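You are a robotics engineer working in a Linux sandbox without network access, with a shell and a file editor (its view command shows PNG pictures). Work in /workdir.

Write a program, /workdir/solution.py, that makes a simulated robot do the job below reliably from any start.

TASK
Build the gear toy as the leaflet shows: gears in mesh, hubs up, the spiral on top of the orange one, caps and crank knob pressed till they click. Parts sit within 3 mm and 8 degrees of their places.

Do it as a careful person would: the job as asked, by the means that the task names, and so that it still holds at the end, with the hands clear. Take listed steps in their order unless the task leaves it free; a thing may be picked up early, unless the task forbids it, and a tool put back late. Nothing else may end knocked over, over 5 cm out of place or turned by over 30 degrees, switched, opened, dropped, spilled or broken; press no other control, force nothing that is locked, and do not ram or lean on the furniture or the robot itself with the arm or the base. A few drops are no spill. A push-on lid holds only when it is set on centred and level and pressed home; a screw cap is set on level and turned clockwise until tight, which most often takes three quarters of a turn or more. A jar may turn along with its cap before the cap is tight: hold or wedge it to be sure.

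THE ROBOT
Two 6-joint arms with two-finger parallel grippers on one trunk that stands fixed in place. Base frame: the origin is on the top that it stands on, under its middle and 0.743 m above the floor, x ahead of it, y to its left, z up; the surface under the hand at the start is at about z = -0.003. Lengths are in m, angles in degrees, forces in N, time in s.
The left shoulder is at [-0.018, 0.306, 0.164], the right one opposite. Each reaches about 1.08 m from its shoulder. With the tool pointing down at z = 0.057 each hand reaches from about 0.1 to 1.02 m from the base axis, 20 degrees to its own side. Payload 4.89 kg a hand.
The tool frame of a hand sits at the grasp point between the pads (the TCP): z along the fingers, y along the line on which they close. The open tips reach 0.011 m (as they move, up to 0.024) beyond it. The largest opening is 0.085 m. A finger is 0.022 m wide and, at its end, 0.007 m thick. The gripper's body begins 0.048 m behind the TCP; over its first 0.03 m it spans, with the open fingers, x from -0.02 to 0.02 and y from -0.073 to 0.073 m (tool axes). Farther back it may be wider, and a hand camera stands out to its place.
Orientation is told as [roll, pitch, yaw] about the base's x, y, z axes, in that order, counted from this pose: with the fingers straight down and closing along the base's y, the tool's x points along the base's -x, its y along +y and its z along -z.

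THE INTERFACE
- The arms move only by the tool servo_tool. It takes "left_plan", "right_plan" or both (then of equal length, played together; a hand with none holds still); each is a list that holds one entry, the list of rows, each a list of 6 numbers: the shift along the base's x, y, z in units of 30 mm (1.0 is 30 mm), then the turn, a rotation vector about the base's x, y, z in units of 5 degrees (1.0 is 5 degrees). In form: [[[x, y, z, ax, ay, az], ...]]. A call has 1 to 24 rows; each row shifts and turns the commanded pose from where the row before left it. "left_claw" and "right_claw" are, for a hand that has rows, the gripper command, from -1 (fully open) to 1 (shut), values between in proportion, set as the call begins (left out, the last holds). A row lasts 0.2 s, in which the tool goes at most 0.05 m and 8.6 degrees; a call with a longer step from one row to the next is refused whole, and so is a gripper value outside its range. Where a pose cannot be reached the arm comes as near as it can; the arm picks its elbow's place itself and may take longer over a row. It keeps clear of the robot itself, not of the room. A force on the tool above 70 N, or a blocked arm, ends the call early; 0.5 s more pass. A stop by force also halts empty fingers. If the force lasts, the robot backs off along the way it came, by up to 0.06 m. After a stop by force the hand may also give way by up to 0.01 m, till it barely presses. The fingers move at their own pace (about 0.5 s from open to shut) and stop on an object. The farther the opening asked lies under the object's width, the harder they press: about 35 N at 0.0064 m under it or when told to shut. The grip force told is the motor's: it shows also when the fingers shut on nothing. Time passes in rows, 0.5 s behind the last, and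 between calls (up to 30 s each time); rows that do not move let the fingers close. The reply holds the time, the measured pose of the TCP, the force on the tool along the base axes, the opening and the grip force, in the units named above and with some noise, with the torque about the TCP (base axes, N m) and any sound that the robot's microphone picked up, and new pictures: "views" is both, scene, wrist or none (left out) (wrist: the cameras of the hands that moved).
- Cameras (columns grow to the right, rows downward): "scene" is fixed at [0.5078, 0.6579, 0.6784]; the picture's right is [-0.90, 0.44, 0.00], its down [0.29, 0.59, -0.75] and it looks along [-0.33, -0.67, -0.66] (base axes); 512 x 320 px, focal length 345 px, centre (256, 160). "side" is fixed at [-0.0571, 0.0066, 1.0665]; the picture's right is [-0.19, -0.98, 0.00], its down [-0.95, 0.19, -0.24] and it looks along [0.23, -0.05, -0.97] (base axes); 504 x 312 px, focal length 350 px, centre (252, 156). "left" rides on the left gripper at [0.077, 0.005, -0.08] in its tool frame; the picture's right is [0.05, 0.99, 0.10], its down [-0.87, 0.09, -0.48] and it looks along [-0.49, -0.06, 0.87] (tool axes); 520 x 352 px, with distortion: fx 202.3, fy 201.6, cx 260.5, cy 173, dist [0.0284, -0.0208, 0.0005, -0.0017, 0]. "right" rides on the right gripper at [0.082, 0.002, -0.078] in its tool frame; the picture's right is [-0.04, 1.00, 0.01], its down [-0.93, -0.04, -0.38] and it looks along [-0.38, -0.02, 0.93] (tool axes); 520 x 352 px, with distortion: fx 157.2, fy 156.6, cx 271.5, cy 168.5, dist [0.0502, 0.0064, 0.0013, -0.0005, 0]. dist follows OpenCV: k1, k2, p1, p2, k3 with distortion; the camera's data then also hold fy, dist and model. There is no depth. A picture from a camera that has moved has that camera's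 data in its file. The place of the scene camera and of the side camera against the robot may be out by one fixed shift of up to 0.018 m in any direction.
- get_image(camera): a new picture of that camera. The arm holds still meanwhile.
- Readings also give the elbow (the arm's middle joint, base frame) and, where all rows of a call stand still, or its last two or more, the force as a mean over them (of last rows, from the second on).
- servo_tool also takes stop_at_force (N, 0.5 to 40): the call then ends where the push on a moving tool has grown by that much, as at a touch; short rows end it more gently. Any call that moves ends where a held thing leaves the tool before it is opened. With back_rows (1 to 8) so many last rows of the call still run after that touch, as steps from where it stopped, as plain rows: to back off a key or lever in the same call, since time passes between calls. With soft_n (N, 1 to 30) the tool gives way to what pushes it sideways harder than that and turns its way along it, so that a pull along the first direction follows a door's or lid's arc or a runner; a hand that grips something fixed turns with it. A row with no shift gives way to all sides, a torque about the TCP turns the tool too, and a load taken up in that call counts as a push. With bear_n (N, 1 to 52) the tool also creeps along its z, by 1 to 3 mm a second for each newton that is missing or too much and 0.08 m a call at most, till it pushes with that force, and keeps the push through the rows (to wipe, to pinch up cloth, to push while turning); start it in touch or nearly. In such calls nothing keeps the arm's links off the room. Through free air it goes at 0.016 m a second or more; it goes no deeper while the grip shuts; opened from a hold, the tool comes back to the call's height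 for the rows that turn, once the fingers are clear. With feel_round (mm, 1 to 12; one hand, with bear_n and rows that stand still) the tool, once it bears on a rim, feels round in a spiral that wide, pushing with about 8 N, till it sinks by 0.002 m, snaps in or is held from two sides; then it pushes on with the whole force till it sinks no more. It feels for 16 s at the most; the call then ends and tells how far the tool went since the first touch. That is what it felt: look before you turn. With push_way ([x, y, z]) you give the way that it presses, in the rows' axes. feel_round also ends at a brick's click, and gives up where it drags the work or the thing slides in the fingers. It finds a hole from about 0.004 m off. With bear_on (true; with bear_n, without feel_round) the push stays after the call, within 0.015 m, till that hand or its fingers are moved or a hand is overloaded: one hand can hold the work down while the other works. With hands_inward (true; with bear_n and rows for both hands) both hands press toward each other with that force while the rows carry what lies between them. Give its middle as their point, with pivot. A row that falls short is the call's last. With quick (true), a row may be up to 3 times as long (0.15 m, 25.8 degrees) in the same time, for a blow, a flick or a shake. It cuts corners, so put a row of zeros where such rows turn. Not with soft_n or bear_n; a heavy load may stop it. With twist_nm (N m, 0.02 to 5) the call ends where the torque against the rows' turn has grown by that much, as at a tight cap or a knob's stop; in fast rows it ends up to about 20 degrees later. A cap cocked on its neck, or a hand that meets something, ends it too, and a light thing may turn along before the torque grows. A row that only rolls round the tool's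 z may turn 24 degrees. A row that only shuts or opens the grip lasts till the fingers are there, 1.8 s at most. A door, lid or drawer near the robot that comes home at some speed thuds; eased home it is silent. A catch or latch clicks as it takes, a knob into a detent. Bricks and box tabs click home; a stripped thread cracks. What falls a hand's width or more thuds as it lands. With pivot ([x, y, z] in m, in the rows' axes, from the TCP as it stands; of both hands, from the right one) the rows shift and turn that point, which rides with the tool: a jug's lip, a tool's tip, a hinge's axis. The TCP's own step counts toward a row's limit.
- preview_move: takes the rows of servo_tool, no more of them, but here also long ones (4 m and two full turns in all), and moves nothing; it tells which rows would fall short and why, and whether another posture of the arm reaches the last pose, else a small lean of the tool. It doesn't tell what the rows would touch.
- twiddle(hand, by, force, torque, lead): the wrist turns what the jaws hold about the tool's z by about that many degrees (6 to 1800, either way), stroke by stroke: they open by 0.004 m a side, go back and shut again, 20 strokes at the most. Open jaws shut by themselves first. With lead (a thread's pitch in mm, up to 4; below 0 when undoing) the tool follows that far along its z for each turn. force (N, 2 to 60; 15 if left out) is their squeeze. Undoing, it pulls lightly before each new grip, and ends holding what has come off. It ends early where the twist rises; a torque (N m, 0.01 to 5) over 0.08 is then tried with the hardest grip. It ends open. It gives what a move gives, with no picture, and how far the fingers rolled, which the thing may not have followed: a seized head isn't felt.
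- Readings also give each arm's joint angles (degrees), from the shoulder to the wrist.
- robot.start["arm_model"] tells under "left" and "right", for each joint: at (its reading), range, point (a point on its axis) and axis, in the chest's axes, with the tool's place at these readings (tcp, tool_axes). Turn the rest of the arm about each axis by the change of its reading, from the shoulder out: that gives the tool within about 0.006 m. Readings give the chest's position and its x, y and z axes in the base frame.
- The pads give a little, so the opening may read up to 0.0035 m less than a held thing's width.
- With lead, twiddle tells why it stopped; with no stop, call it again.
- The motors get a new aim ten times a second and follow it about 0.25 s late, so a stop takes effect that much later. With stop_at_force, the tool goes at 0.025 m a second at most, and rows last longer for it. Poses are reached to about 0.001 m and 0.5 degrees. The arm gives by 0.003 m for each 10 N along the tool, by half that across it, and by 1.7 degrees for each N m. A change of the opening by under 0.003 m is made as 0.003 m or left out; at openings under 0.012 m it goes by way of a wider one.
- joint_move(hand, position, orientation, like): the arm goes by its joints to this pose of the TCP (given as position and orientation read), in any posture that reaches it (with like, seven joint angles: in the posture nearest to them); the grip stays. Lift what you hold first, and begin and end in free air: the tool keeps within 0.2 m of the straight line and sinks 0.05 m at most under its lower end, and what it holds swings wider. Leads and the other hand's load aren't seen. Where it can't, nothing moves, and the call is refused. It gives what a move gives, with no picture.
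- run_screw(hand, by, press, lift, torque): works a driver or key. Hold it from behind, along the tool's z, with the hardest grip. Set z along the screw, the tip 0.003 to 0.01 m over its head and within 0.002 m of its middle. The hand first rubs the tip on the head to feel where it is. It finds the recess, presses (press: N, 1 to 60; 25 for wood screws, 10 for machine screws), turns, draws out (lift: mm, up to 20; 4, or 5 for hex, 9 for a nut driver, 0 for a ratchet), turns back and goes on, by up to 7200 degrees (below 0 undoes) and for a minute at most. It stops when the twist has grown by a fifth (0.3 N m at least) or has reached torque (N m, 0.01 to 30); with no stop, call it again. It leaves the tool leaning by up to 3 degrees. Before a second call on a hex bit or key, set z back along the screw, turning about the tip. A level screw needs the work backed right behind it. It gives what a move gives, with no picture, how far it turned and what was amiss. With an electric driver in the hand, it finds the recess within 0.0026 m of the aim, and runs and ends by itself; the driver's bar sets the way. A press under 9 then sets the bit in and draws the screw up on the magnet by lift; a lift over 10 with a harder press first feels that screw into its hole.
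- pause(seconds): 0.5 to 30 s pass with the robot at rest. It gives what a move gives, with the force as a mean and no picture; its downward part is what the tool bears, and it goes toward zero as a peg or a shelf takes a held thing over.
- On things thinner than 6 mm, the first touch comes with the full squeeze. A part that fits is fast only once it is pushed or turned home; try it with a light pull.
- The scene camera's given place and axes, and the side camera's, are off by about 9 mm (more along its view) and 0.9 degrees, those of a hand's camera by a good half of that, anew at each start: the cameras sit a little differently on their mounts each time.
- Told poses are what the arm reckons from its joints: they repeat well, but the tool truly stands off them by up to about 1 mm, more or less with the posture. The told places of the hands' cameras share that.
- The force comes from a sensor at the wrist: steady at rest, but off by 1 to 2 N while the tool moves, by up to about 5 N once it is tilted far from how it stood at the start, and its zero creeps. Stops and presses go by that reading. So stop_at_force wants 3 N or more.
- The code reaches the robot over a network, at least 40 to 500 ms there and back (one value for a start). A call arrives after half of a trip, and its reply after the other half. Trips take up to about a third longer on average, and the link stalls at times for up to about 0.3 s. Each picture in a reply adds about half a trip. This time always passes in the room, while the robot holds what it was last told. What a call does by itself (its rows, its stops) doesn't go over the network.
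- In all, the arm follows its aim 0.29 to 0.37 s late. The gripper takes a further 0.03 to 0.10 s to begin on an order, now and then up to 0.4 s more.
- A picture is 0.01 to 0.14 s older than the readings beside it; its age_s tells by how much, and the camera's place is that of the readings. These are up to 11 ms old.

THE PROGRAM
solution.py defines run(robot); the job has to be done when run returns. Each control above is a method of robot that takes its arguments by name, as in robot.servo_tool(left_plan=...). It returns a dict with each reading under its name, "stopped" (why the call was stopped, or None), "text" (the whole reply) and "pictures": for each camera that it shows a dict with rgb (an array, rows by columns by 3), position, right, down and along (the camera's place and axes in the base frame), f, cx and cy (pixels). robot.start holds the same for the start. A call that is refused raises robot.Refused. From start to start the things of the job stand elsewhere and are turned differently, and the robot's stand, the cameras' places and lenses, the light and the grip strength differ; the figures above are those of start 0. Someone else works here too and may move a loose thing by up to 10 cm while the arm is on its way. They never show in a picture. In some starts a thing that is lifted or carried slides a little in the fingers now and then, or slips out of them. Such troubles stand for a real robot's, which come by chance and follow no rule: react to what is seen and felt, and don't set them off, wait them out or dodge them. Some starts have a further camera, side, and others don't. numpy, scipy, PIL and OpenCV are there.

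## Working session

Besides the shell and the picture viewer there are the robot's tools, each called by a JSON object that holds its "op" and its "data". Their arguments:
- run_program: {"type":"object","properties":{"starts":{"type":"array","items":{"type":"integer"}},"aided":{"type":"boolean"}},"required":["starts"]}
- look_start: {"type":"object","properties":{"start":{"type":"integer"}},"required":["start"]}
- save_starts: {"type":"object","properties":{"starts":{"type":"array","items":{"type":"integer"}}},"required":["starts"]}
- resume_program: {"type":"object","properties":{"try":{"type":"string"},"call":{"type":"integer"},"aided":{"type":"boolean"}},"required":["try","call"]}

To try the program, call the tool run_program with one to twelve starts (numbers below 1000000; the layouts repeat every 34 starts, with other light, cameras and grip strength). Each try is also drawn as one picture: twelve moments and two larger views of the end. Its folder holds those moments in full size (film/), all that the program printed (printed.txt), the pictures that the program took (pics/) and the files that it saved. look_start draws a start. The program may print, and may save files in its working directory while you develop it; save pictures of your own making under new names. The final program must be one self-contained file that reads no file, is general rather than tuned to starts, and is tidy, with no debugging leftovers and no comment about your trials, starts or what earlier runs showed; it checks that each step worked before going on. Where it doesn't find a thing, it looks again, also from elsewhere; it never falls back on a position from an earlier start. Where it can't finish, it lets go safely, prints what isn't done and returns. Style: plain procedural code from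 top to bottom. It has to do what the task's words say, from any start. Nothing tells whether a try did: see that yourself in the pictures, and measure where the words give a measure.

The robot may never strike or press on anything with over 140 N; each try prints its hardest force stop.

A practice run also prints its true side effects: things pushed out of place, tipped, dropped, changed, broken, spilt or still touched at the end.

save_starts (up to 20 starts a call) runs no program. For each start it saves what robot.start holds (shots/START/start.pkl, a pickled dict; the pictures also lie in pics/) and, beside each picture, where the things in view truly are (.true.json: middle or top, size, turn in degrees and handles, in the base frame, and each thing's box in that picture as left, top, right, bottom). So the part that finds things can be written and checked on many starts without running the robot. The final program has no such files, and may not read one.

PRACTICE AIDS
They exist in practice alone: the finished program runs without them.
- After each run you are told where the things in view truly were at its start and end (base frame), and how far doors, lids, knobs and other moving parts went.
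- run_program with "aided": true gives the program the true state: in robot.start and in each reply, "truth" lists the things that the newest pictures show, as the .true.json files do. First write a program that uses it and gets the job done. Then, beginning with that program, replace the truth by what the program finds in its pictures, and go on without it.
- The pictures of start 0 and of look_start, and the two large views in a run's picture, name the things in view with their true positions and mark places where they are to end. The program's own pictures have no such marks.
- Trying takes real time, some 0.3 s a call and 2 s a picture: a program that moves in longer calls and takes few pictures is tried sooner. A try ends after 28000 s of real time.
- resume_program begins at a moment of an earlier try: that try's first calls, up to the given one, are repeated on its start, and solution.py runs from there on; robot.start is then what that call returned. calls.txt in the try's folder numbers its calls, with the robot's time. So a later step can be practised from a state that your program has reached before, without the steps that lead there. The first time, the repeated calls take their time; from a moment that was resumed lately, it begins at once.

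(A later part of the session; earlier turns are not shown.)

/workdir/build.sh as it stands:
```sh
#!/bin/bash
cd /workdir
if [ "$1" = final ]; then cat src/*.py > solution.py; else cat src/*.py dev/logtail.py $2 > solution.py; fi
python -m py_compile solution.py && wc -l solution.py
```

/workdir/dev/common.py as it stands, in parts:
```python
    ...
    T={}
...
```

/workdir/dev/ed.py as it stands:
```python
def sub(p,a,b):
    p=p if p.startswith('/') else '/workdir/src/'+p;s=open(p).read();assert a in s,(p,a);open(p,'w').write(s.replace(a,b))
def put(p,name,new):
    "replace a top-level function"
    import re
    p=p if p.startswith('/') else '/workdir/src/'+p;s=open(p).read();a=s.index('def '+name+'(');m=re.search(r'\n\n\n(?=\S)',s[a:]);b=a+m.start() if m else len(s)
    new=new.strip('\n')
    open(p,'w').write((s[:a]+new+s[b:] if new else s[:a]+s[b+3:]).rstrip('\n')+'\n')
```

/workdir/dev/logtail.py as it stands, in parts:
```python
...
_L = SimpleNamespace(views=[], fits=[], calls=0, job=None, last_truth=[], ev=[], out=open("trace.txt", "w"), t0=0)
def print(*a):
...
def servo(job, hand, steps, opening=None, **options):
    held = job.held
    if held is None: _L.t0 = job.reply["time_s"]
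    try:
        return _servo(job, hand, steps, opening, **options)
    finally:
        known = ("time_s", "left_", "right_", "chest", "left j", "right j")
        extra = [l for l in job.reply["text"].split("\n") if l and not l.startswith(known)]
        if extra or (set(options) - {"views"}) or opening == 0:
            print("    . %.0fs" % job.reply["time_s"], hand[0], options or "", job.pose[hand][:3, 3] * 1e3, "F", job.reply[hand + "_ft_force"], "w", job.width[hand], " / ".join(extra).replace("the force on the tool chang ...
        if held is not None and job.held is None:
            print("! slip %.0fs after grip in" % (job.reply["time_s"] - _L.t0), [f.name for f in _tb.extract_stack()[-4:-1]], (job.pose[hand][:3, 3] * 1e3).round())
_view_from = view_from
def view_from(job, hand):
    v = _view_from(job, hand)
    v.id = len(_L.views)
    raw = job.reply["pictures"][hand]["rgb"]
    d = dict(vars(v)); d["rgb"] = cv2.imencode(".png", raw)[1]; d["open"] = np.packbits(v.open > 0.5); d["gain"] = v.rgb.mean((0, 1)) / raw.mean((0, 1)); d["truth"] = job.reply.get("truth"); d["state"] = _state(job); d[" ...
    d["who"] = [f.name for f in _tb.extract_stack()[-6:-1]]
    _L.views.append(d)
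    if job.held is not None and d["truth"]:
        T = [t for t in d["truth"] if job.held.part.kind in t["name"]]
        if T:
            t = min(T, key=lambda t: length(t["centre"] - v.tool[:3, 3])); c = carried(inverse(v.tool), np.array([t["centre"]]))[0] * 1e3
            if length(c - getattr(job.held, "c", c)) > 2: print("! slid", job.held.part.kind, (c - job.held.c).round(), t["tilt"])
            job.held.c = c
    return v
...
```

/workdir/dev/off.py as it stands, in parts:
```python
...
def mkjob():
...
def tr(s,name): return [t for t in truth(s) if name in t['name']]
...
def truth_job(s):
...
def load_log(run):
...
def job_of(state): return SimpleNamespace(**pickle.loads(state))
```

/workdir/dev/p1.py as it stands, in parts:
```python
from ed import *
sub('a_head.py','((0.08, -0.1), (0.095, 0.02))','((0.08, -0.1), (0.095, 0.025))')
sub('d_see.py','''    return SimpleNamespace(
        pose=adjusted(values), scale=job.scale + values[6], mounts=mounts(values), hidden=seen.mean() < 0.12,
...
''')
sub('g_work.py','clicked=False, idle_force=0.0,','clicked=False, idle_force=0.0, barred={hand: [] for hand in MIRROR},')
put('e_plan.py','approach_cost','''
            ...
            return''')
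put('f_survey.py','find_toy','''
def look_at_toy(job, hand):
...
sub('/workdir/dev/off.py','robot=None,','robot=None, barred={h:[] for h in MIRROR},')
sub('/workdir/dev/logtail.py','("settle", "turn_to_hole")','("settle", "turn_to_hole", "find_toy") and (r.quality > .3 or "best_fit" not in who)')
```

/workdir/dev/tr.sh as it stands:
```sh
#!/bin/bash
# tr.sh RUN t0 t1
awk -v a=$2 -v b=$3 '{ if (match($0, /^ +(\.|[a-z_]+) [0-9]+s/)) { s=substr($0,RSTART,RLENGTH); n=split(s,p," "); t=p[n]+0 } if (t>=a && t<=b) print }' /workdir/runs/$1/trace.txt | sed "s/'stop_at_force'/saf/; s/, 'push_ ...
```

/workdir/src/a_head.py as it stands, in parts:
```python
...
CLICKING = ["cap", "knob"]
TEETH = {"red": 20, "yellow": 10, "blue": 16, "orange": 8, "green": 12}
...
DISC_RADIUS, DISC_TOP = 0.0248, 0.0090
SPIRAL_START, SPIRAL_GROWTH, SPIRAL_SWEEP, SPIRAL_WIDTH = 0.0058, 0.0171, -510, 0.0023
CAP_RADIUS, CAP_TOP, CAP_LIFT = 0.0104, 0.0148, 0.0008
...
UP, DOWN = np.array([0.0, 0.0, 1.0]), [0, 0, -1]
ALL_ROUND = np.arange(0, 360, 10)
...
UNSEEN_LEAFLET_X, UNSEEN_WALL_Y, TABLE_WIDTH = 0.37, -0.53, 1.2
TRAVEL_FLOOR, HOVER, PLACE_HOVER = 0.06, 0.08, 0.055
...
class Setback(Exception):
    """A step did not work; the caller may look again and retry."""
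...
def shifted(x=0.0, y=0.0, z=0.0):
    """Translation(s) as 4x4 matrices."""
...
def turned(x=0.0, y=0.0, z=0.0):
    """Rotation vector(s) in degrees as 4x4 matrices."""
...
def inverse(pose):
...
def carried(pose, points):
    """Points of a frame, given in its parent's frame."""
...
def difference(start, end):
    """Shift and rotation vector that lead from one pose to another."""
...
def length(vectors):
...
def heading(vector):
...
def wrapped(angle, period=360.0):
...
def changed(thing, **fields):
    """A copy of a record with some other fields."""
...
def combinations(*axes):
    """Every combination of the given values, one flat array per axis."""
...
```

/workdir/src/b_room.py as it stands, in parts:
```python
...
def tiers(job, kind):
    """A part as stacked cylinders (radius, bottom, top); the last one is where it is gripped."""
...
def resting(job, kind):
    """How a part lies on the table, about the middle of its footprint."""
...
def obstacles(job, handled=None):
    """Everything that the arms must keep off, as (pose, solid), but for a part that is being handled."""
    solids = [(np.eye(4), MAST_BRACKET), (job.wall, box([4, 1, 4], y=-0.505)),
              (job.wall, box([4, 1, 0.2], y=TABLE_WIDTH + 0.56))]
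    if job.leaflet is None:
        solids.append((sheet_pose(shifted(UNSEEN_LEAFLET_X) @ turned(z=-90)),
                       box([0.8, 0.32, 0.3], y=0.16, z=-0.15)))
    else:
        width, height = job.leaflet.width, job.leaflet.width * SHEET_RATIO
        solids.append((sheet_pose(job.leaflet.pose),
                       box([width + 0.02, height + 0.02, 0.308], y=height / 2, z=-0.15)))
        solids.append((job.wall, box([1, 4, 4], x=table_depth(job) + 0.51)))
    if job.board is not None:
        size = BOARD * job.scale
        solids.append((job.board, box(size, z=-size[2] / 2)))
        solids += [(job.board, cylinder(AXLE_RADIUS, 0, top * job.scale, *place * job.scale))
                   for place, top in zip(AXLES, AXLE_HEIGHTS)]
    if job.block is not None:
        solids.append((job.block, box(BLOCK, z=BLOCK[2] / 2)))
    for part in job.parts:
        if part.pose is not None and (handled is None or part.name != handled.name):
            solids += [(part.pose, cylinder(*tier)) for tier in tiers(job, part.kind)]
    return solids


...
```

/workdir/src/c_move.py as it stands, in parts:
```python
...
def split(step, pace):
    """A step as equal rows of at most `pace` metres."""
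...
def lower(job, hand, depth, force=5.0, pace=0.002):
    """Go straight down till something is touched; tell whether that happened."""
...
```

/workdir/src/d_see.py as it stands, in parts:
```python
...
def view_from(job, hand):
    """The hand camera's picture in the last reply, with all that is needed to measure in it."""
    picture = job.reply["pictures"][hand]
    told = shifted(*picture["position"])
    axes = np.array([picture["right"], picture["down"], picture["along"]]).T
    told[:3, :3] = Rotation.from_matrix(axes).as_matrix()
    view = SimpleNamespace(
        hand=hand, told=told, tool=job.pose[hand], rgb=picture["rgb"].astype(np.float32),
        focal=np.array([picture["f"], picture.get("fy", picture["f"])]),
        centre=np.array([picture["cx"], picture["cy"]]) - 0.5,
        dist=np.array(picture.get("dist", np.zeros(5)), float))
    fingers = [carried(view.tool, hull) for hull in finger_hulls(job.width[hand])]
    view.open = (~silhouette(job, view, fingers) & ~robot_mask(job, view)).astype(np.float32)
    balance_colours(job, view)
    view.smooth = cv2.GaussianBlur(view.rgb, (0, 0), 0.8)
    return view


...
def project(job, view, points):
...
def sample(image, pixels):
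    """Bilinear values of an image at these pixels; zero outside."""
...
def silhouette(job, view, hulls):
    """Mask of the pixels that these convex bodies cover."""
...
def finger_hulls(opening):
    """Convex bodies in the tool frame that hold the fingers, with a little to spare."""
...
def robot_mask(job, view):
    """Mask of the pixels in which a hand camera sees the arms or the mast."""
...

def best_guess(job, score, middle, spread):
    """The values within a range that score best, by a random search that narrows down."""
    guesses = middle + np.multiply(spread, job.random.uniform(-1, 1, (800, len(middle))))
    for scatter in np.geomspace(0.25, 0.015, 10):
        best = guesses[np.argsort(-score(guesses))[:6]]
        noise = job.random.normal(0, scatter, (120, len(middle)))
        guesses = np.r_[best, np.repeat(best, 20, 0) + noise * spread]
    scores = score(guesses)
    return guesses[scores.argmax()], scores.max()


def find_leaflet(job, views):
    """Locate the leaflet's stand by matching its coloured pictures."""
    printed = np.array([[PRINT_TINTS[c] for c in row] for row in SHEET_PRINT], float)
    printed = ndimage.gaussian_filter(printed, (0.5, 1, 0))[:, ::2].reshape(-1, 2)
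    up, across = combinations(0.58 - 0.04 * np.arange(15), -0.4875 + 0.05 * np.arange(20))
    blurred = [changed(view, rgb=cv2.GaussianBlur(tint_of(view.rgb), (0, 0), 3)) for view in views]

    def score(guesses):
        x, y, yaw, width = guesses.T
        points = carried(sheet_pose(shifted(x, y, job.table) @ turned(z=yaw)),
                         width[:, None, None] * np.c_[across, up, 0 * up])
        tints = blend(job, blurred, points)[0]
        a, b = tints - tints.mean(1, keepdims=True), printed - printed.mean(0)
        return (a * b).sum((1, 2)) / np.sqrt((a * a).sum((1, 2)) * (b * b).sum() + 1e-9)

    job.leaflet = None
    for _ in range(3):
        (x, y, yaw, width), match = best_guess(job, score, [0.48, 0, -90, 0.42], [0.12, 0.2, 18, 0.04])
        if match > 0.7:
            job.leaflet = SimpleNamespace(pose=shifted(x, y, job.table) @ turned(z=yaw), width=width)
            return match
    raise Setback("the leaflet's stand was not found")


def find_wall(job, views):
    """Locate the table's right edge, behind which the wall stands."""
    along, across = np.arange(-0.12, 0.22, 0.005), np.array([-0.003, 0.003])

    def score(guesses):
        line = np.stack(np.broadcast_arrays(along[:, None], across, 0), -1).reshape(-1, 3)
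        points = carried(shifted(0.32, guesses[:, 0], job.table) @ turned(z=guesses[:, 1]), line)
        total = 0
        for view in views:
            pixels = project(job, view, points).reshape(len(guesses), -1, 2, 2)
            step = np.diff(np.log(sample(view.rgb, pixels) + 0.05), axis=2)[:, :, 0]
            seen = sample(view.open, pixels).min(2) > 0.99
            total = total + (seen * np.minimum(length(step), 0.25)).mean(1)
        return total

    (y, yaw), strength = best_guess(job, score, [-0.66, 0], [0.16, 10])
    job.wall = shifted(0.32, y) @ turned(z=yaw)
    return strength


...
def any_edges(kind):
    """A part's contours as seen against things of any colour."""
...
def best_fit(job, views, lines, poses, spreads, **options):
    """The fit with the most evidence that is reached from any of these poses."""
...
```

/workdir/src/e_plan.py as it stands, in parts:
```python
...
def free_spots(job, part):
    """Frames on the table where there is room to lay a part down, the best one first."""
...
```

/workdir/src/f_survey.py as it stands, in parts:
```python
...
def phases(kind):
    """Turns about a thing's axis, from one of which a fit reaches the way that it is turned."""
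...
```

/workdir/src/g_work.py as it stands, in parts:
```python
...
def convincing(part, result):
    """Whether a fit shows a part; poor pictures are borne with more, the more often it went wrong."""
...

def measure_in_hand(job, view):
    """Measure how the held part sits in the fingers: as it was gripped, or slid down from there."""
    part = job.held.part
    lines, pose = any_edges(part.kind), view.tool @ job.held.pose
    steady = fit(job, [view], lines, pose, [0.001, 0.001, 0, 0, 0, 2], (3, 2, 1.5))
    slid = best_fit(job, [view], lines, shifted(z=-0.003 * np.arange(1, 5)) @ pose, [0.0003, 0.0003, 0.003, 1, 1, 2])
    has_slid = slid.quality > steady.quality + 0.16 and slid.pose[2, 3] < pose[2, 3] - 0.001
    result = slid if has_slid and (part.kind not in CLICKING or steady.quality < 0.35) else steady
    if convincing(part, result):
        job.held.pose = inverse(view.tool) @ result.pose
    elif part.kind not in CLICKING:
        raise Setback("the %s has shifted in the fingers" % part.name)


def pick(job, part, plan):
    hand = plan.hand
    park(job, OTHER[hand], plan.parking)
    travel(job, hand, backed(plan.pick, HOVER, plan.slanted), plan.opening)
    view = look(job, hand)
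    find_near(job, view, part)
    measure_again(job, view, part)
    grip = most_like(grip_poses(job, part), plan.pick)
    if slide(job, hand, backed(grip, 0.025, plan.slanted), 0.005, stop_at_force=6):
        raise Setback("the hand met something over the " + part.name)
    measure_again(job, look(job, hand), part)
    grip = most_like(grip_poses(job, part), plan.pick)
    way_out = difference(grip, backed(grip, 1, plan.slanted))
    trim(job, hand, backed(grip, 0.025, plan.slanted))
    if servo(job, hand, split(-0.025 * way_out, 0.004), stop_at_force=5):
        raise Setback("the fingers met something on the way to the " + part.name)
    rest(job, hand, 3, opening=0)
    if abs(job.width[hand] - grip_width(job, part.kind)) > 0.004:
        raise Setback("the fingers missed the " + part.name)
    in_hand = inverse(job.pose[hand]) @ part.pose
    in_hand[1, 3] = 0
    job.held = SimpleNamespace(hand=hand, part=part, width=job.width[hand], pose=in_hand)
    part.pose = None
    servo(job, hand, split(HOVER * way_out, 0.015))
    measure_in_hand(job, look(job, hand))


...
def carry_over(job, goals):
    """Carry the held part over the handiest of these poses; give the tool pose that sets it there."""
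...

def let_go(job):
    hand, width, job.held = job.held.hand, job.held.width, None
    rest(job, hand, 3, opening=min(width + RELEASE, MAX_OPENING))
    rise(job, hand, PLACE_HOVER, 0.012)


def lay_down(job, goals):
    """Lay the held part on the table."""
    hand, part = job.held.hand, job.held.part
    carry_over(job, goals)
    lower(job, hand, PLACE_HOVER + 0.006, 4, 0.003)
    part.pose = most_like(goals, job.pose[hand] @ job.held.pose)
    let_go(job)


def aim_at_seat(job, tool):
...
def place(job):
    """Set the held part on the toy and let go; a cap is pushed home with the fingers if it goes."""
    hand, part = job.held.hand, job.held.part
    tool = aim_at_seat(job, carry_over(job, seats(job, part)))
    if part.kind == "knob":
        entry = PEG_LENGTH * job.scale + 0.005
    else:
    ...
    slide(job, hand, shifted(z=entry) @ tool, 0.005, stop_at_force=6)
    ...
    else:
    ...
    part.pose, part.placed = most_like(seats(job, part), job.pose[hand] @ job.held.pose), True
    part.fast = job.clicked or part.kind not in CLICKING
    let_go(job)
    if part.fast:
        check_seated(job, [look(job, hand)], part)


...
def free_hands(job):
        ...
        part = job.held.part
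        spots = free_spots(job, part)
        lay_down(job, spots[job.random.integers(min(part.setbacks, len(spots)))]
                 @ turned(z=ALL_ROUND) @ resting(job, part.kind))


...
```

```bash
cd /workdir/dev; python - <<'E'
from ed import *
sub('d_see.py','''        guesses = np.r_[best, np.repeat(best, 20, 0) + noise * spread]
''','''        guesses = np.clip(np.r_[best, np.repeat(best, 20, 0) + noise * (high - low)], low, high)
''')
sub('d_see.py','''def best_guess(job, score, middle, spread):
    """The values within a range that score best, by a random search that narrows down."""
    guesses = middle + np.multiply(spread, job.random.uniform(-1, 1, (800, len(middle))))
    for scatter in np.geomspace(0.25, 0.015, 10):
        best = guesses[np.argsort(-score(guesses))[:6]]
        noise = job.random.normal(0, scatter, (120, len(middle)))
''','''def best_guess(job, score, ranges):
    """The values within their ranges that score best, by a random search that narrows down."""
    low, high = np.transpose(ranges)
    guesses = job.random.uniform(low, high, (800, len(ranges)))
    for scatter in np.geomspace(0.125, 0.0075, 10):
        best = guesses[np.argsort(-score(guesses))[:6]]
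        noise = job.random.normal(0, scatter, (120, len(ranges)))
''')
sub('d_see.py','''    job.leaflet = None
    for _ in range(3):
        (x, y, yaw, width), match = best_guess(job, score, [0.48, 0, -90, 0.42], [0.12, 0.2, 18, 0.04])
''','''    for _ in range(3):
        (x, y, yaw, width), match = best_guess(job, score, [(0.35, 0.61), (-0.22, 0.22), (-108, -72), (0.37, 0.47)])
''')
sub('d_see.py','''width=width)
            return match''','''width=width)
            return''')
put('d_see.py','find_wall','''
def find_wall(job, views):
    """Locate the wall at the table's right edge; where that is out of sight, the left edge tells."""
    line = np.stack(combinations(np.arange(-0.12, 0.22, 0.005), [-0.003, 0.003], [job.table]), -1)

    def score(guesses):
        total = np.zeros(len(guesses))
        for view in views:
            across, weight = (0, 1) if view.hand == "right" else (TABLE_WIDTH, 0.4)
            points = carried(shifted(0.32, guesses[:, 0]) @ turned(z=guesses[:, 1]) @ shifted(y=across), line)
            pixels = project(job, view, points).reshape(len(guesses), -1, 2, 2)
            step = np.diff(np.log(sample(view.rgb, pixels) + 0.05), axis=2)[:, :, 0]
            seen = sample(view.open, pixels).min(2) > 0.99
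            total += weight * (seen * np.minimum(length(step), 0.25)).mean(1)
        return total

    (y, yaw), _ = best_guess(job, score, [(-0.78, -0.5), (-10, 10)])
    job.wall = shifted(0.32, y) @ turned(z=yaw)
''')
sub('f_survey.py','''        find_leaflet(job, views)
        find_wall(job, [view for view in views if view.hand == "right"])
''','''        if job.leaflet is None:
            find_leaflet(job, views)
        find_wall(job, views)
''')
E
cat > t18.py <<'E'
from off import *
runs={}
for d in sorted(glob.glob('/workdir/runs/*/log.pkl')):
    r=d.split('/')[-2]
    if int(r[:3])>=19: runs[int(r.split('start')[1])]=r
for s,r in sorted(runs.items()):
    V,F=load_log(r); vs=[V[k] for k in range(10)]; job=mkjob(); t=time.time()
    find_leaflet(job,vs); find_wall(job,vs); T=truth_job(s)
    print(s,job.wall[1,3].round(3),round(heading(job.wall[:,0]),1),(difference(T.leaflet.pose,job.leaflet.pose)*[1e3,1e3,1e3,1,1,1]).round(),round(job.leaflet.width-T.leaflet.width,3),round(time.time()-t,1))
print([(s,tr(s,'leaflet')[0]['centre'][1],tr(s,'leaflet')[0]['size'][0]) for s in range(34)])
E
python t18.py
```

```text
0 -0.602 -5.6 [ 1.  2. -2.  0.  0. -1.] 0.012 1.9
1 -0.589 6.9 [ 5.  4. -5.  0.  0. -4.] 0.012 1.9
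3 -0.545 -1.0 [-2.  9.  5.  0.  0. -0.] 0.001 2.0
4 -0.56 0.4 [ 3. -1.  4.  0.  0. -0.] -0.007 2.1
5 -0.59 5.6 [ 2. -0. -4.  0.  0.  0.] 0.006 1.6
6 -0.706 -1.9 [ 3. -1.  1.  0.  0. -1.] -0.001 1.5
7 -0.552 3.4 [-1.  1.  2.  0.  0. -0.] -0.0 2.1
8 -0.572 -1.8 [ 6. -4. -1.  0.  0. -1.] -0.007 2.2
9 -0.63 1.0 [ 1.  3.  1.  0.  0. -1.] 0.001 1.6
10 -0.574 6.0 [-0. -2. -1.  0.  0. -0.] 0.006 2.0
11 -0.655 -3.3 [ 2.  6.  2.  0.  0. -2.] -0.004 1.5
12 -0.598 -6.5 [ 1.  2.  0.  0.  0. -1.] 0.005 1.4
13 -0.538 1.8 [ 6. -1. -3.  0.  0. -1.] -0.008 1.4
21 -0.59 6.8 [ 3.  6.  0.  0.  0. -1.] -0.005 1.4
25 -0.652 3.1 [-8.  1.  3.  0.  0. -0.] -0.003 1.5
33 -0.641 7.0 [-5. -4.  4.  0.  0. -1.] -0.004 1.6
[(0, 0.031, 0.438), (1, 0.001, 0.426), (2, 0.116, 0.399), (3, 0.103, 0.392), (4, 0.048, 0.453), (5, 0.037, 0.392), (6, -0.133, 0.448), (7, 0.047, 0.445), (8, 0.02, 0.419), (9, -0.015, 0.395), (10, -0.006, 0.391), (11, -0.034, 0.428), (12, -0.073, 0.393), (13, 0.071, 0.449), (14, -0.013, 0.421), (15, 0.061, 0.393), (16, 0.084, 0.429), (17, 0.05, 0.436), (18, 0.035, 0.39), (19, 0.073, 0.44), (20, 0.117, 0.42), (21, 0.047, 0.404), (22, 0.045, 0.424), (23, 0.025, 0.397), (24, 0.03, 0.451), (25, -0.043, 0.45), (26, -0.076, 0.436), (27, -0.063, 0.43), (28, 0.054, 0.405), (29, 0.034, 0.42), (30, 0.034, 0.431), (31, 0.039, 0.44), (32, 0.068, 0.408), (33, 0.0, 0.449)]
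```

```bash
cd /workdir; W=200 dev/tr.sh 023_start1 215 236; echo; W=200 dev/tr.sh 023_start11 315 345; echo;  W=200 dev/tr.sh 023_start3 330 350; cat dev/showfit.py
```

```text
 . 216s r [518.6 45. 253.6] F [1.1, -0.7, 1.1] w 0.0361 head pan, tilt: [10.3, 61.0]
 . 220s r [197.5 399. 116.9] F [-0.5, -0.7, 0.6] w 0.0361 head pan, tilt: [10.3, 61.0]
 . 221s r {'views': 'wrist'} [197.6 398.9 116.9] F [-0.8, -1.1, 0.6] w 0.0361 head pan, tilt: [10.3, 61.0]
 fit#78 measure_again v34 [ 0.01 -0. 0.03 0. 0. 0. ] q0.56 in0.71 
 . 225s r {saf: 6} [198.6 398.7 61.6] F [0.2, -1.0, 0.6] w 0.0361 head pan, tilt: [10.3, 61.0]
 . 226s r {'views': 'wrist'} [198.6 398.8 61.8] F [0.0, -1.0, 0.6] w 0.0361 head pan, tilt: [10.3, 61.0]
 fit#79 measure_again v35 [ 0.21 0.19 -0.06 0. 0. -0.04] q0.60 in0.60 
 . 228s r {saf: 5} [198.6 399. 36.4] F [0.0, -1.0, 0.7] w 0.0361 head pan, tilt: [10.3, 61.0]
 . 230s r [198.7 398.9 36.8] F [-0.2, -0.8, 1.5] w 0.0253 head pan, tilt: [10.3, 61.0]
 . 232s r [198.9 398.7 116.1] F [-0.1, -0.9, -0.4] w 0.0253 head pan, tilt: [10.3, 61.0]
 . 233s r {'views': 'wrist'} [199.1 398.8 116.5] F [0.3, -1.0, -0.5] w 0.0253 head pan, tilt: [10.3, 61.0]
 fit#80 measure_in_hand v36 [-0.03 0.37 0. 0. -0. 0.22] q0.18 in0.12 
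Setback: the blue has shifted in the fingers
 . 235s r [199.1 398.8 130.4] F [-0.9, -1.0, 0.1] w 0.0253 head pan, tilt: [10.3, 61.0]

 . 318s l {saf: 6} [ 283.7 -336.9 53.8] F [-0.1, 0.5, 1.4] w 0.0364 
 fit#98 measure_again v53 [-0.14 -0.03 -0.01 0. 0. -0.05] q0.65 in0.68 
 . 322s l {saf: 5} [ 283.8 -337. 28.6] F [-0.3, 0.1, 1.5] w 0.0364 
 . 323s l [ 283.8 -337.1 28.7] F [-0.1, 0.2, 1.4] w 0.0255 
 fit#99 measure_in_hand v54 [ 0.06 0.01 0. 0. -0. 0.03] q0.60 in0.52 
 fit#100 measure_in_hand v54 [ 0.13 -0.1 2.8 -0.15 -0.03 0.01] q0.60 in0.52 
 fit#101 measure_in_hand v54 [-0.03 -0.06 -2.89 -0.18 0.02 -0.09] q0.36 in0.17 
 fit#102 measure_in_hand v54 [ 0.04 -0.12 -0.56 -0.28 -0.13 -0.08] q0.38 in0.18 
 fit#103 measure_in_hand v54 [ 0.05 -0.11 2.11 -0.15 -0.05 -0.07] q0.38 in0.17 
 measure_in_hand 326s (cpu 0.2) err [-0.1 -0.2 -0.5] tilt 0 true 0
 carry_over 330s (cpu 0.1) (-53, 0)
 fit#104 measure_in_hand v55 [ 0.26 0.22 0. -0. -0. -1.02] q0.21 in0.50 
 fit#107 measure_in_hand v55 [ 0.15 0.03 -1.63 0.3 0.65 4.62] q0.34 in0.19 
Setback: the blue has shifted in the fingers
Setback: there is no room to set the blue down
 carry_over 335s (cpu 0.1) (-63, 0)
 . 340s l {saf: 4} [ 299.2 -349.9 28.6] F [0.3, 0.0, 1.8] w 0.0252 row 21: touch
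 fit#121 measure_toy v71 [-0.05 -0.48 -0.1 0. 0. 0.06] q0.71 in0.63 
 fit#122 measure_toy v71 [ 0. -0.01 -0.01 0. 0. -0. ] q0.71 in0.63 

 . 339s r {saf: 6} [99.2 -1.8 40.3] F [2.0, -1.4, 1.0] w 0.0608 
 fit#177 measure_again v53 [-0.16 0.12 -0.25 0. 0. -0.85] q0.74 in0.78 
 . 343s r {saf: 5} [98.8 -2.3 15.2] F [1.0, -1.1, 1.1] w 0.0608 
 . 344s r [98.8 -2.3 15.3] F [1.5, -1.4, 1.1] w 0.0492 
 fit#178 measure_in_hand v54 [-0.8 -0.02 0. -0. 0. 0.01] q0.21 in0.21 HIDDEN
 fit#180 measure_in_hand v54 [ 0.08 -0.2 -3.41 0.26 -0.07 0.06] q0.59 in0.59 
 fit#181 measure_in_hand v54 [ 0.05 -0.17 -0.58 0.28 -0.19 0.1 ] q0.60 in0.57 
 fit#182 measure_in_hand v54 [ 0.02 -0.15 2.23 0.29 -0.32 0.11] q0.59 in0.56 
! off disc [ -0. -0. -10.] 0 0
 measure_in_hand 347s (cpu 0.2) err [-0.1 -0.2 -9.7] tilt 0 true 0
from off import *
V,F=load_log(sys.argv[1]);ims=[];size=int(os.environ.get('SZ',320))
for a in sys.argv[2:]:
    if a[0]=='v': ims.append(cv2.resize(V[int(a[1:])].raw[:,84:436],(size,size)));cv2.putText(ims[-1],a,(3,12),0,.45,(255,255,0));continue
    for k in ([int(a)] if a.isdigit() else [k for k,f in enumerate(F) if f['who']==a]):
        f=F[k];job=job_of(f['state']);im=overlay(job,V[f['views'][-1]],f['lines'],f['result'].pose,size)
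        cv2.putText(im,f"{k} {f['who']} v{f['views'][-1]} q{f['result'].quality:.2f}",(3,12),0,.45,(255,255,0));ims.append(im)
save('a.png',grid(ims,min(len(ims),1600//size)))
```

```bash
cd /workdir/dev; SZ=380 python showfit.py 023_start1 v35 v36 80 81; cp a.png a1.png; SZ=380 python showfit.py 023_start11 v54 v55 104 107; cp a.png a2.png;  SZ=380 python showfit.py 023_start3 v53 v54 178 181; python -c "
import cv2,numpy as np
cv2.imwrite('a.png',np.vstack([cv2.imread(f) for f in ('a1.png','a2.png','a.png')]))"; W=200 ./tr.sh 023_start3 348 380
```

```text
 carry_over 353s (cpu 0.2) (26, -20)
 fit#183 measure_in_hand v55 [-0.52 -0.34 0. 0. -0. 0.27] q0.13 in0.12 
Setback: the disc has shifted in the fingers
 carry_over 359s (cpu 0.1) (-62, -20)
 . 364s r {saf: 4} [ 322.8 -221.6 19.8] F [0.4, -1.5, -0.9] w 0.0492 
 fit#209 measure_toy v71 [-0.04 -0.65 -0.25 0. 0. -0.08] q0.62 in0.54 
 fit#210 measure_toy v71 [ 0. -0.01 -0.04 0. 0. 0. ] q0.62 in0.55 
```

View /workdir/dev/a.png

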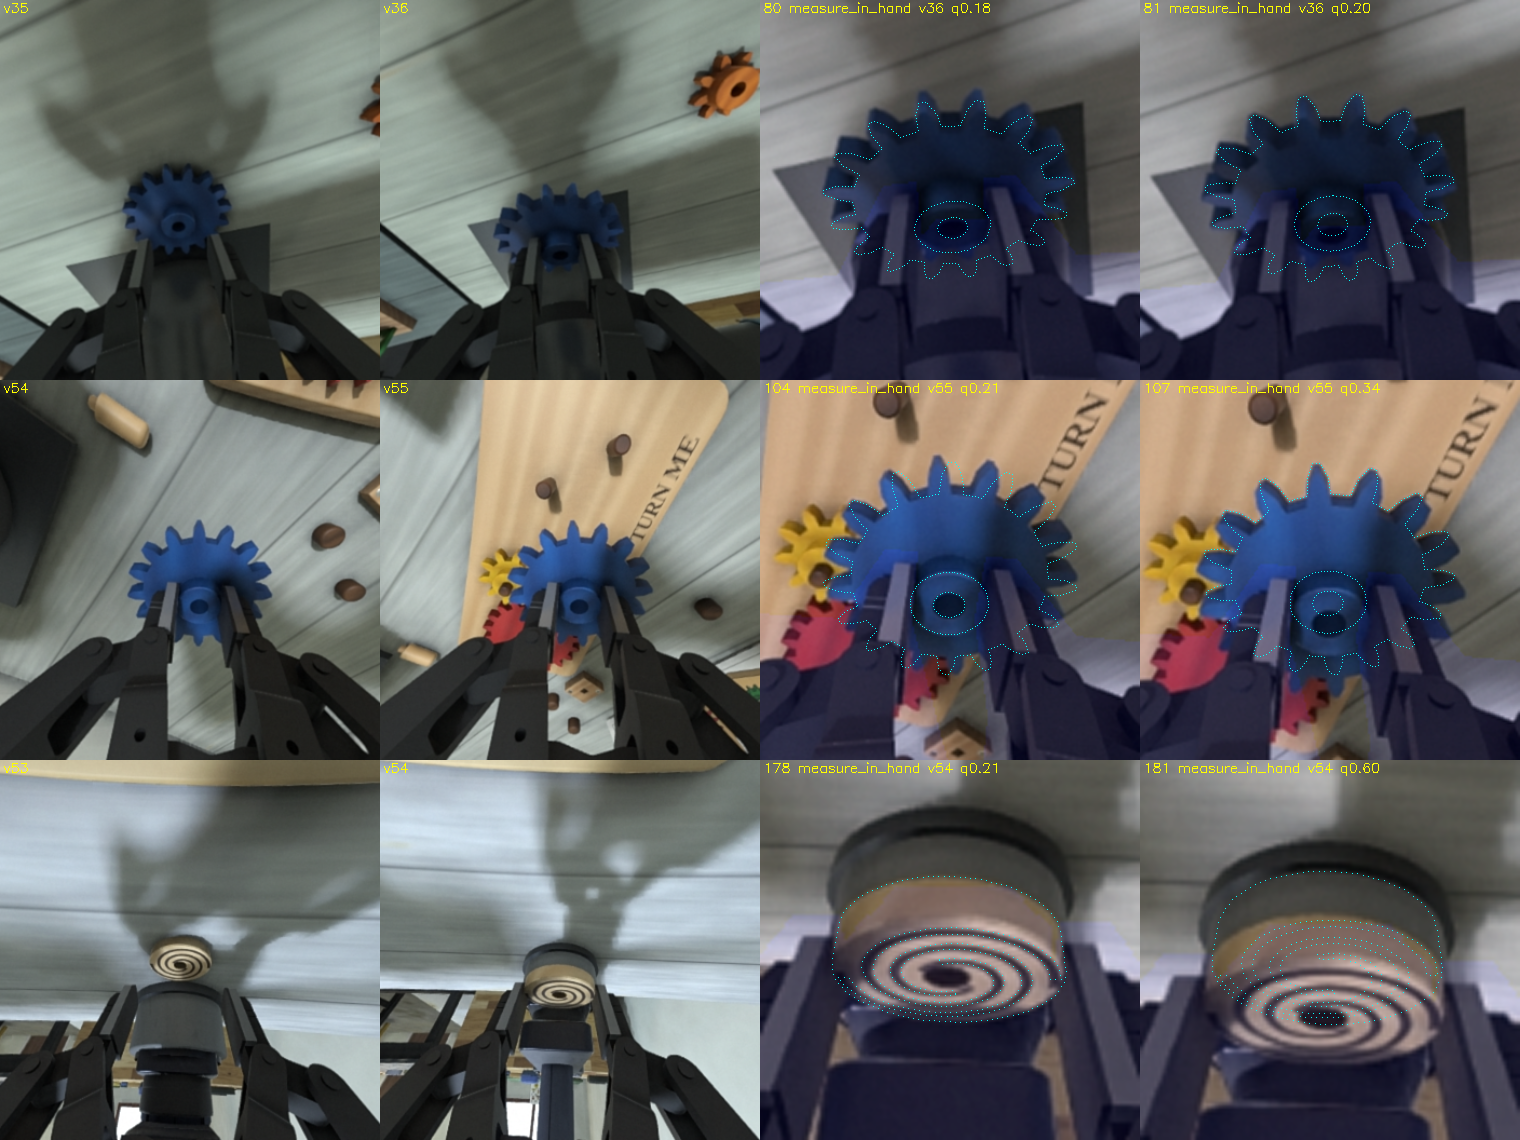

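```bash
cd /workdir/dev; python - <<'E'
from ed import *
sub('d_see.py','''    view.open = (~silhouette(job, view, fingers) & ~robot_mask(job, view)).astype(np.float32)
''','''    view.past_fingers = np.float32(~silhouette(job, view, fingers))
    view.open = view.past_fingers * ~robot_mask(job, view)
''')
put('g_work.py','measure_in_hand','''
def measure_in_hand(job, view):
    """Measure how the held part sits in the fingers: about as it was gripped, or slid down from there."""
    part, views = job.held.part, [changed(view, open=view.past_fingers)]
    lines, poses = any_edges(part.kind), view.tool @ job.held.pose @ phases(part.kind)
    lowered = np.concatenate(shifted(z=-0.003 * np.arange(1, 5))[:, None] @ poses)
    steady = best_fit(job, views, lines, poses, [0.001, 0.001, 0, 0, 0, 3], reaches=(3, 2, 1.5))
    slid = best_fit(job, views, lines, lowered, [0.0003, 0.0003, 0.003, 1, 1, 3])
    has_slid = slid.quality > steady.quality + 0.16 and slid.pose[2, 3] < steady.pose[2, 3] - 0.001
    result = slid if has_slid and (part.kind not in CLICKING or steady.quality < 0.35) else steady
    if convincing(part, result):
        job.held.pose = inverse(view.tool) @ result.pose
    elif part.kind not in CLICKING:
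        raise Setback("the %s has shifted in the fingers" % part.name)
''')
E
cat t15.py
```

```text
from off import *
import off,collections
np.set_printoptions(precision=1,suppress=True,linewidth=200)
MM=np.array([1e3]*3+[1]*3)
for run in sys.argv[1:]:
    V,F=load_log(run);out=collections.defaultdict(list);P=None
    for k in range(len(V)):
        v=V[k];job=job_of(v.state)
        if job.held is None or job.held.hand!=v.hand: P=None;continue
        if 'pick' in v.who: P=job.held.pose
        kind=job.held.part.kind;lines,pose=any_edges(kind),v.tool@P
        a=fit(job,[v],lines,pose,[0.001, 0.001, 0, 0, 0, 2], (3, 2, 1.5))
        b=fit(job,[v],lines,pose,[0.004, 0.001, 0.004, 0, 8, 4], (12, 8, 5, 3, 2, 1.5),pivot=v.tool @ shifted(z=0.015))
        T=[t for t in v.truth if kind in t['name']]
        if not T: continue
        t_=tiers(job,kind);e=[]
        for Q in (pose,a.pose,b.pose):
            c=carried(Q,UP[None]*(t_[0][1]+t_[-1][2])/2)[0];t=min(T,key=lambda t:length(t['centre']-c));e.append(length((c-t['centre'])[:2])*1e3)
        out['gear' if kind in TEETH else kind].append(e+[a.quality*10,(b.quality-a.quality)*10,a.blur,a.in_sight*10])
    for kind,o in out.items(): print(run[4:],kind,len(o),'med',np.median(o,0),'max',np.max(o,0),'minq',np.min(o,0)[[3,6]])
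```

```bash
cd /workdir/dev; cat > t15.py <<'E'
from off import *
import collections
np.set_printoptions(precision=1,suppress=True,linewidth=200)
MM=np.array([1e3]*3+[1]*3)
for run in sys.argv[1:]:
    V,F=load_log(run);out=collections.defaultdict(list);P=None
    for k in range(len(V)):
        v=V[k];job=job_of(v.state)
        if job.held is None or job.held.hand!=v.hand: P=None;continue
        if 'pick' in v.who: P=job.held.pose
        v.past_fingers=np.float32(~silhouette(job, v, [carried(v.tool, hull) for hull in finger_hulls(job.width[v.hand])]))
        job.held.pose=P;kind=job.held.part.kind
        try: measure_in_hand(job,v)
        except Setback as e: print(run,k,e)
        d=difference(v.tool@P,v.tool@job.held.pose)*MM;P=job.held.pose
        T=[t for t in v.truth if kind in t['name']]
        if not T: continue
        t_=tiers(job,kind);Q=v.tool@P
        c=carried(Q,UP[None]*(t_[0][1]+t_[-1][2])/2)[0];t=min(T,key=lambda t:length(t['centre']-c));e=(c-t['centre'])*1e3
        a=wrapped(heading(Q[:,0])-t['yaw'],{'red':360,'disc':180}.get(kind,360/TEETH.get(kind,3600)))
        out[kind].append(np.r_[length(e),a])
        if length(e)>1.8 or length(d[:3])>1.5 or length(d[3:])>2.5: print(run,k,kind,'moved',d,'err',e,round(a,1),t['tilt'])
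    print(run[4:],' '.join('%s %.1f %.0f..%.0f'%(kind,np.max(o,0)[0],np.min(o,0)[1],np.max(o,0)[1]) for kind,o in out.items()))
E
(python t15.py 023_start{1,3,4,5,7,8} > o1.txt &  python t15.py 023_start{9,10,11,12,13} > o2.txt; wait); cat o1.txt o2.txt
```

```text
023_start1 36 the blue has shifted in the fingers
start1 red 1.0 -0..0 yellow 1.2 -0..-0 blue 0.7 -1..0 orange 1.5 -1..-0 green 1.2 -0..-0 disc 0.9 5..6 cap 1.0 -0..0 knob 1.0 -0..0
023_start3 24 red moved [-0.2 -0.2 -4.9 -0.2  0.3  1.2] err [-0.7  0.8 -1. ] -0.5 1
start3 red 1.5 -0..0 yellow 1.1 -0..0 blue 1.1 -0..-0 orange 1.1 -1..-0 green 0.9 -0..-0 disc 1.6 5..8 cap 1.2 -0..0 knob 1.0 -0..0
023_start4 24 red moved [0.1 1.  0.  0.  0.  0.1] err [-2.1  1.8  0.4] -0.3 0
023_start4 62 orange moved [ 1.5 -1.6 -0.   0.   0.  -1.8] err [ 0.  -1.3 -1.8] 1.1 0
023_start4 63 orange moved [-0.1 -0.3 -0.   0.  -0.  -0.4] err [ 0.6 -1.5 -1.7] 0.2 0
023_start4 73 disc moved [ 0.2 -0.8  0.   0.   0.   6.4] err [ 1.2 -0.5  0. ] 5.5 0
023_start4 74 disc moved [ 0.1  0.1 -0.  -0.   0.  -4.6] err [0.  0.9 0.7] 1.2 0
023_start4 75 disc moved [-0.1  0.2  0.  -0.1  0.1  4.2] err [-0.2  0.2  0.2] 4.9 0
start4 red 2.8 -0..0 yellow 0.9 -0..0 blue 1.2 -0..0 orange 2.3 0..1 green 1.1 -0..-0 disc 1.3 1..6 cap 1.8 -0..0 knob 1.5 -0..0
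023_start5 43 red moved [-0.   0.1 -0.   0.  -0.  -3. ] err [ 0.5 -0.8 -0.1] -0.1 0
023_start5 73 disc moved [-0.   0.2  0.  -0.  -0.   1.3] err [ 1.7  1.3 -0.7] 11.0 0
023_start5 74 disc moved [ 0.4 -0.   0.   0.   0.   1.7] err [ 2.   1.3 -1. ] 12.7 0
023_start5 79 cap moved [ 0.1  0.2  0.   0.  -0.   0. ] err [ 1.6  0.7 -0.9] -0.0 0
start5 red 1.0 -0..0 yellow 1.4 -0..0 blue 1.3 -1..0 orange 0.6 -0..1 green 0.5 -0..-0 disc 2.5 10..13 cap 2.0 -0..0 knob 1.6 0..0
start7 red 1.2 0..0 yellow 0.7 -0..0 blue 0.5 -0..-0 orange 0.6 -0..-0 green 1.0 0..0 disc 0.8 6..7 cap 1.2 -0..0 knob 1.0 -0..-0
start8 red 1.6 -0..-0 yellow 1.5 -0..0 blue 1.1 -0..0 orange 1.2 -0..0 green 1.0 -0..0 disc 1.6 7..8 cap 1.5 -0..0 knob 1.8 -0..0
023_start9 90 disc moved [ 0.1 -0.3  0.   0.  -0.  -0.1] err [ 1.4  0.1 -1.3] 9.2 0
023_start9 91 disc moved [-0.  -0.3  0.  -0.   0.   1.7] err [ 1.5  0.4 -1.3] 10.6 0
023_start9 92 disc moved [-0.1  0.7  0.   0.  -0.  -1. ] err [ 1.3  0.8 -0.9] 10.2 0
start9 red 0.9 -0..-0 yellow 0.7 -0..0 blue 1.0 -0..0 orange 0.7 -0..0 green 0.6 -0..0 disc 2.0 9..11 cap 1.0 -0..0 knob 0.7 -0..0
start10 red 0.9 0..0 yellow 1.0 -0..1 blue 0.9 -0..0 orange 1.2 -0..0 green 0.9 -0..0 disc 1.0 5..6 cap 1.4 -0..0 knob 0.7 0..0
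023_start11 55 blue moved [ 0.4  0.1 -0.   0.  -0.   4.8] err [ 0.3 -0.2 -0.2] 0.0 0
start11 red 1.1 0..0 yellow 1.1 -1..0 blue 1.0 -0..0 orange 0.5 0..1 green 0.7 -0..0 disc 0.8 5..6 cap 1.0 -0..0 knob 0.8 -0..0
start12 red 0.8 -0..-0 yellow 0.9 -0..0 blue 1.3 0..0 orange 1.1 -0..-0 green 0.7 -0..-0 disc 0.7 0..3 cap 1.0 -0..0 knob 1.2 -0..0
start13 red 0.8 -0..-0 yellow 1.1 -0..0 blue 1.3 -0..0 orange 0.9 -1..0 green 0.6 0..0 disc 1.5 2..4 cap 1.2 -0..0 knob 0.4 0..0
```

```bash
cd /workdir/dev; python - <<'E'
from ed import *
sub('a_head.py','= 0.0058, 0.0171','= 0.0060, 0.0171')
put('g_work.py','measure_in_hand','''
def measure_in_hand(job, view):
    """Measure how the held part sits in the fingers: about as it was gripped, or slid down from there."""
    held, part, views = job.held, job.held.part, [changed(view, open=view.past_fingers)]
    lines, poses = any_edges(part.kind), view.tool @ held.pose @ phases(part.kind)
    lowered = np.concatenate(shifted(z=-0.003 * np.arange(1, 5))[:, None] @ poses)
    steady = best_fit(job, views, lines, poses, [0.001, 0.001, 0, 0, 0, 3], reaches=(3, 2, 1.5))
    slid = best_fit(job, views, lines, lowered, [0.0003, 0.0003, 0.003, 1, 1, 3])
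    has_slid = slid.quality > steady.quality + 0.16 and slid.pose[2, 3] < steady.pose[2, 3] - 0.001
    result = slid if has_slid and (part.kind not in CLICKING or steady.quality < 0.35) else steady
    held.doubts += part.kind not in CLICKING
    if convincing(part, result):
        held.pose, held.doubts = inverse(view.tool) @ result.pose, 0
    if held.doubts > 1 + part.setbacks:
        raise Setback("the %s has shifted in the fingers" % part.name)
''')
sub('g_work.py','pose=in_hand)','pose=in_hand, doubts=0)')
put('g_work.py','lay_down','''
def lay_down(job, goals):
    """Lay the held part on the table, in the handiest of these poses."""
    held = job.held
    tool = carry_over(job, goals)
    lower(job, held.hand, PLACE_HOVER + 0.012, 4, 0.003)
    held.part.pose = tool @ held.pose
    let_go(job)
''')
sub('g_work.py','''        spots = free_spots(job, part)
        lay_down(job, spots[job.random.integers(min(part.setbacks, len(spots)))]
                 @ turned(z=ALL_ROUND) @ resting(job, part.kind))
''','''        spots = [spot @ turned(z=ALL_ROUND) for spot in free_spots(job, part)[:2 + 2 * part.setbacks]]
        lay_down(job, np.concatenate(spots) @ resting(job, part.kind))
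''')
sub('g_work.py','''    part.fast = job.clicked or part.kind not in CLICKING
    let_go(job)
    if part.fast:
''','''    let_go(job)
    if job.clicked or part.kind not in CLICKING:
''')
sub('/workdir/dev/logtail.py','d = dict(vars(v)); ','d = dict(vars(v)); del d["past_fingers"], d["smooth"]; ')
sub('/workdir/dev/logtail.py','''print("! slip %.0fs after grip in" % (job.reply["time_s"] - _L.t0),''','''print("! slip %.1fs after grip in" % (job.reply["time_s"] - _L.t0),''')
E
cd ..; ./build.sh dev; du -sh runs; df -h /workdir | tail -1; grep -h "slip" runs/*/printed.txt | grep -o "[0-9]* ! slip[^;]*;[^;]*" ; grep -l "slipped" runs/*/printed.txt runs/*/trace.txt | xargs -n1 dirname | sort -u | tr '\n' ' '
```

```text
1750 solution.py
6.8G	runs
/dev/vda        252G  8.3G   73G  11% /
736 ! slip 4s after grip in ['install', 'pick', 'rise'] [ 350. -201.   97.]; 736 knob slipped out of fingers END 850s cpu 71 views 115
302 ! slip 3s after grip in ['install', 'pick', 'rise'] [93. 81. 92.]; 302 green slipped out of fingers
141 ! slip 4s after grip in ['build', 'install', 'pick'] [130. 253. 114.]; 141 red slipped out of fingers
185 ! slip 7s after grip in ['g', 'carry_over', 'travel'] [333. -84. 111.]; 185 yellow slipped out of fingers
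146 ! slip 4s after grip in ['build', 'install', 'pick'] [190. 270. 117.]; 146 red slipped out of fingers
361 ! slip 3s after grip in ['build', 'install', 'pick'] [324. 153.  91.]; 361 orange slipped out of fingers
runs/014_start2 runs/022_start10 runs/023_start10 runs/023_start4 runs/023_start5 runs/023_start9 
```

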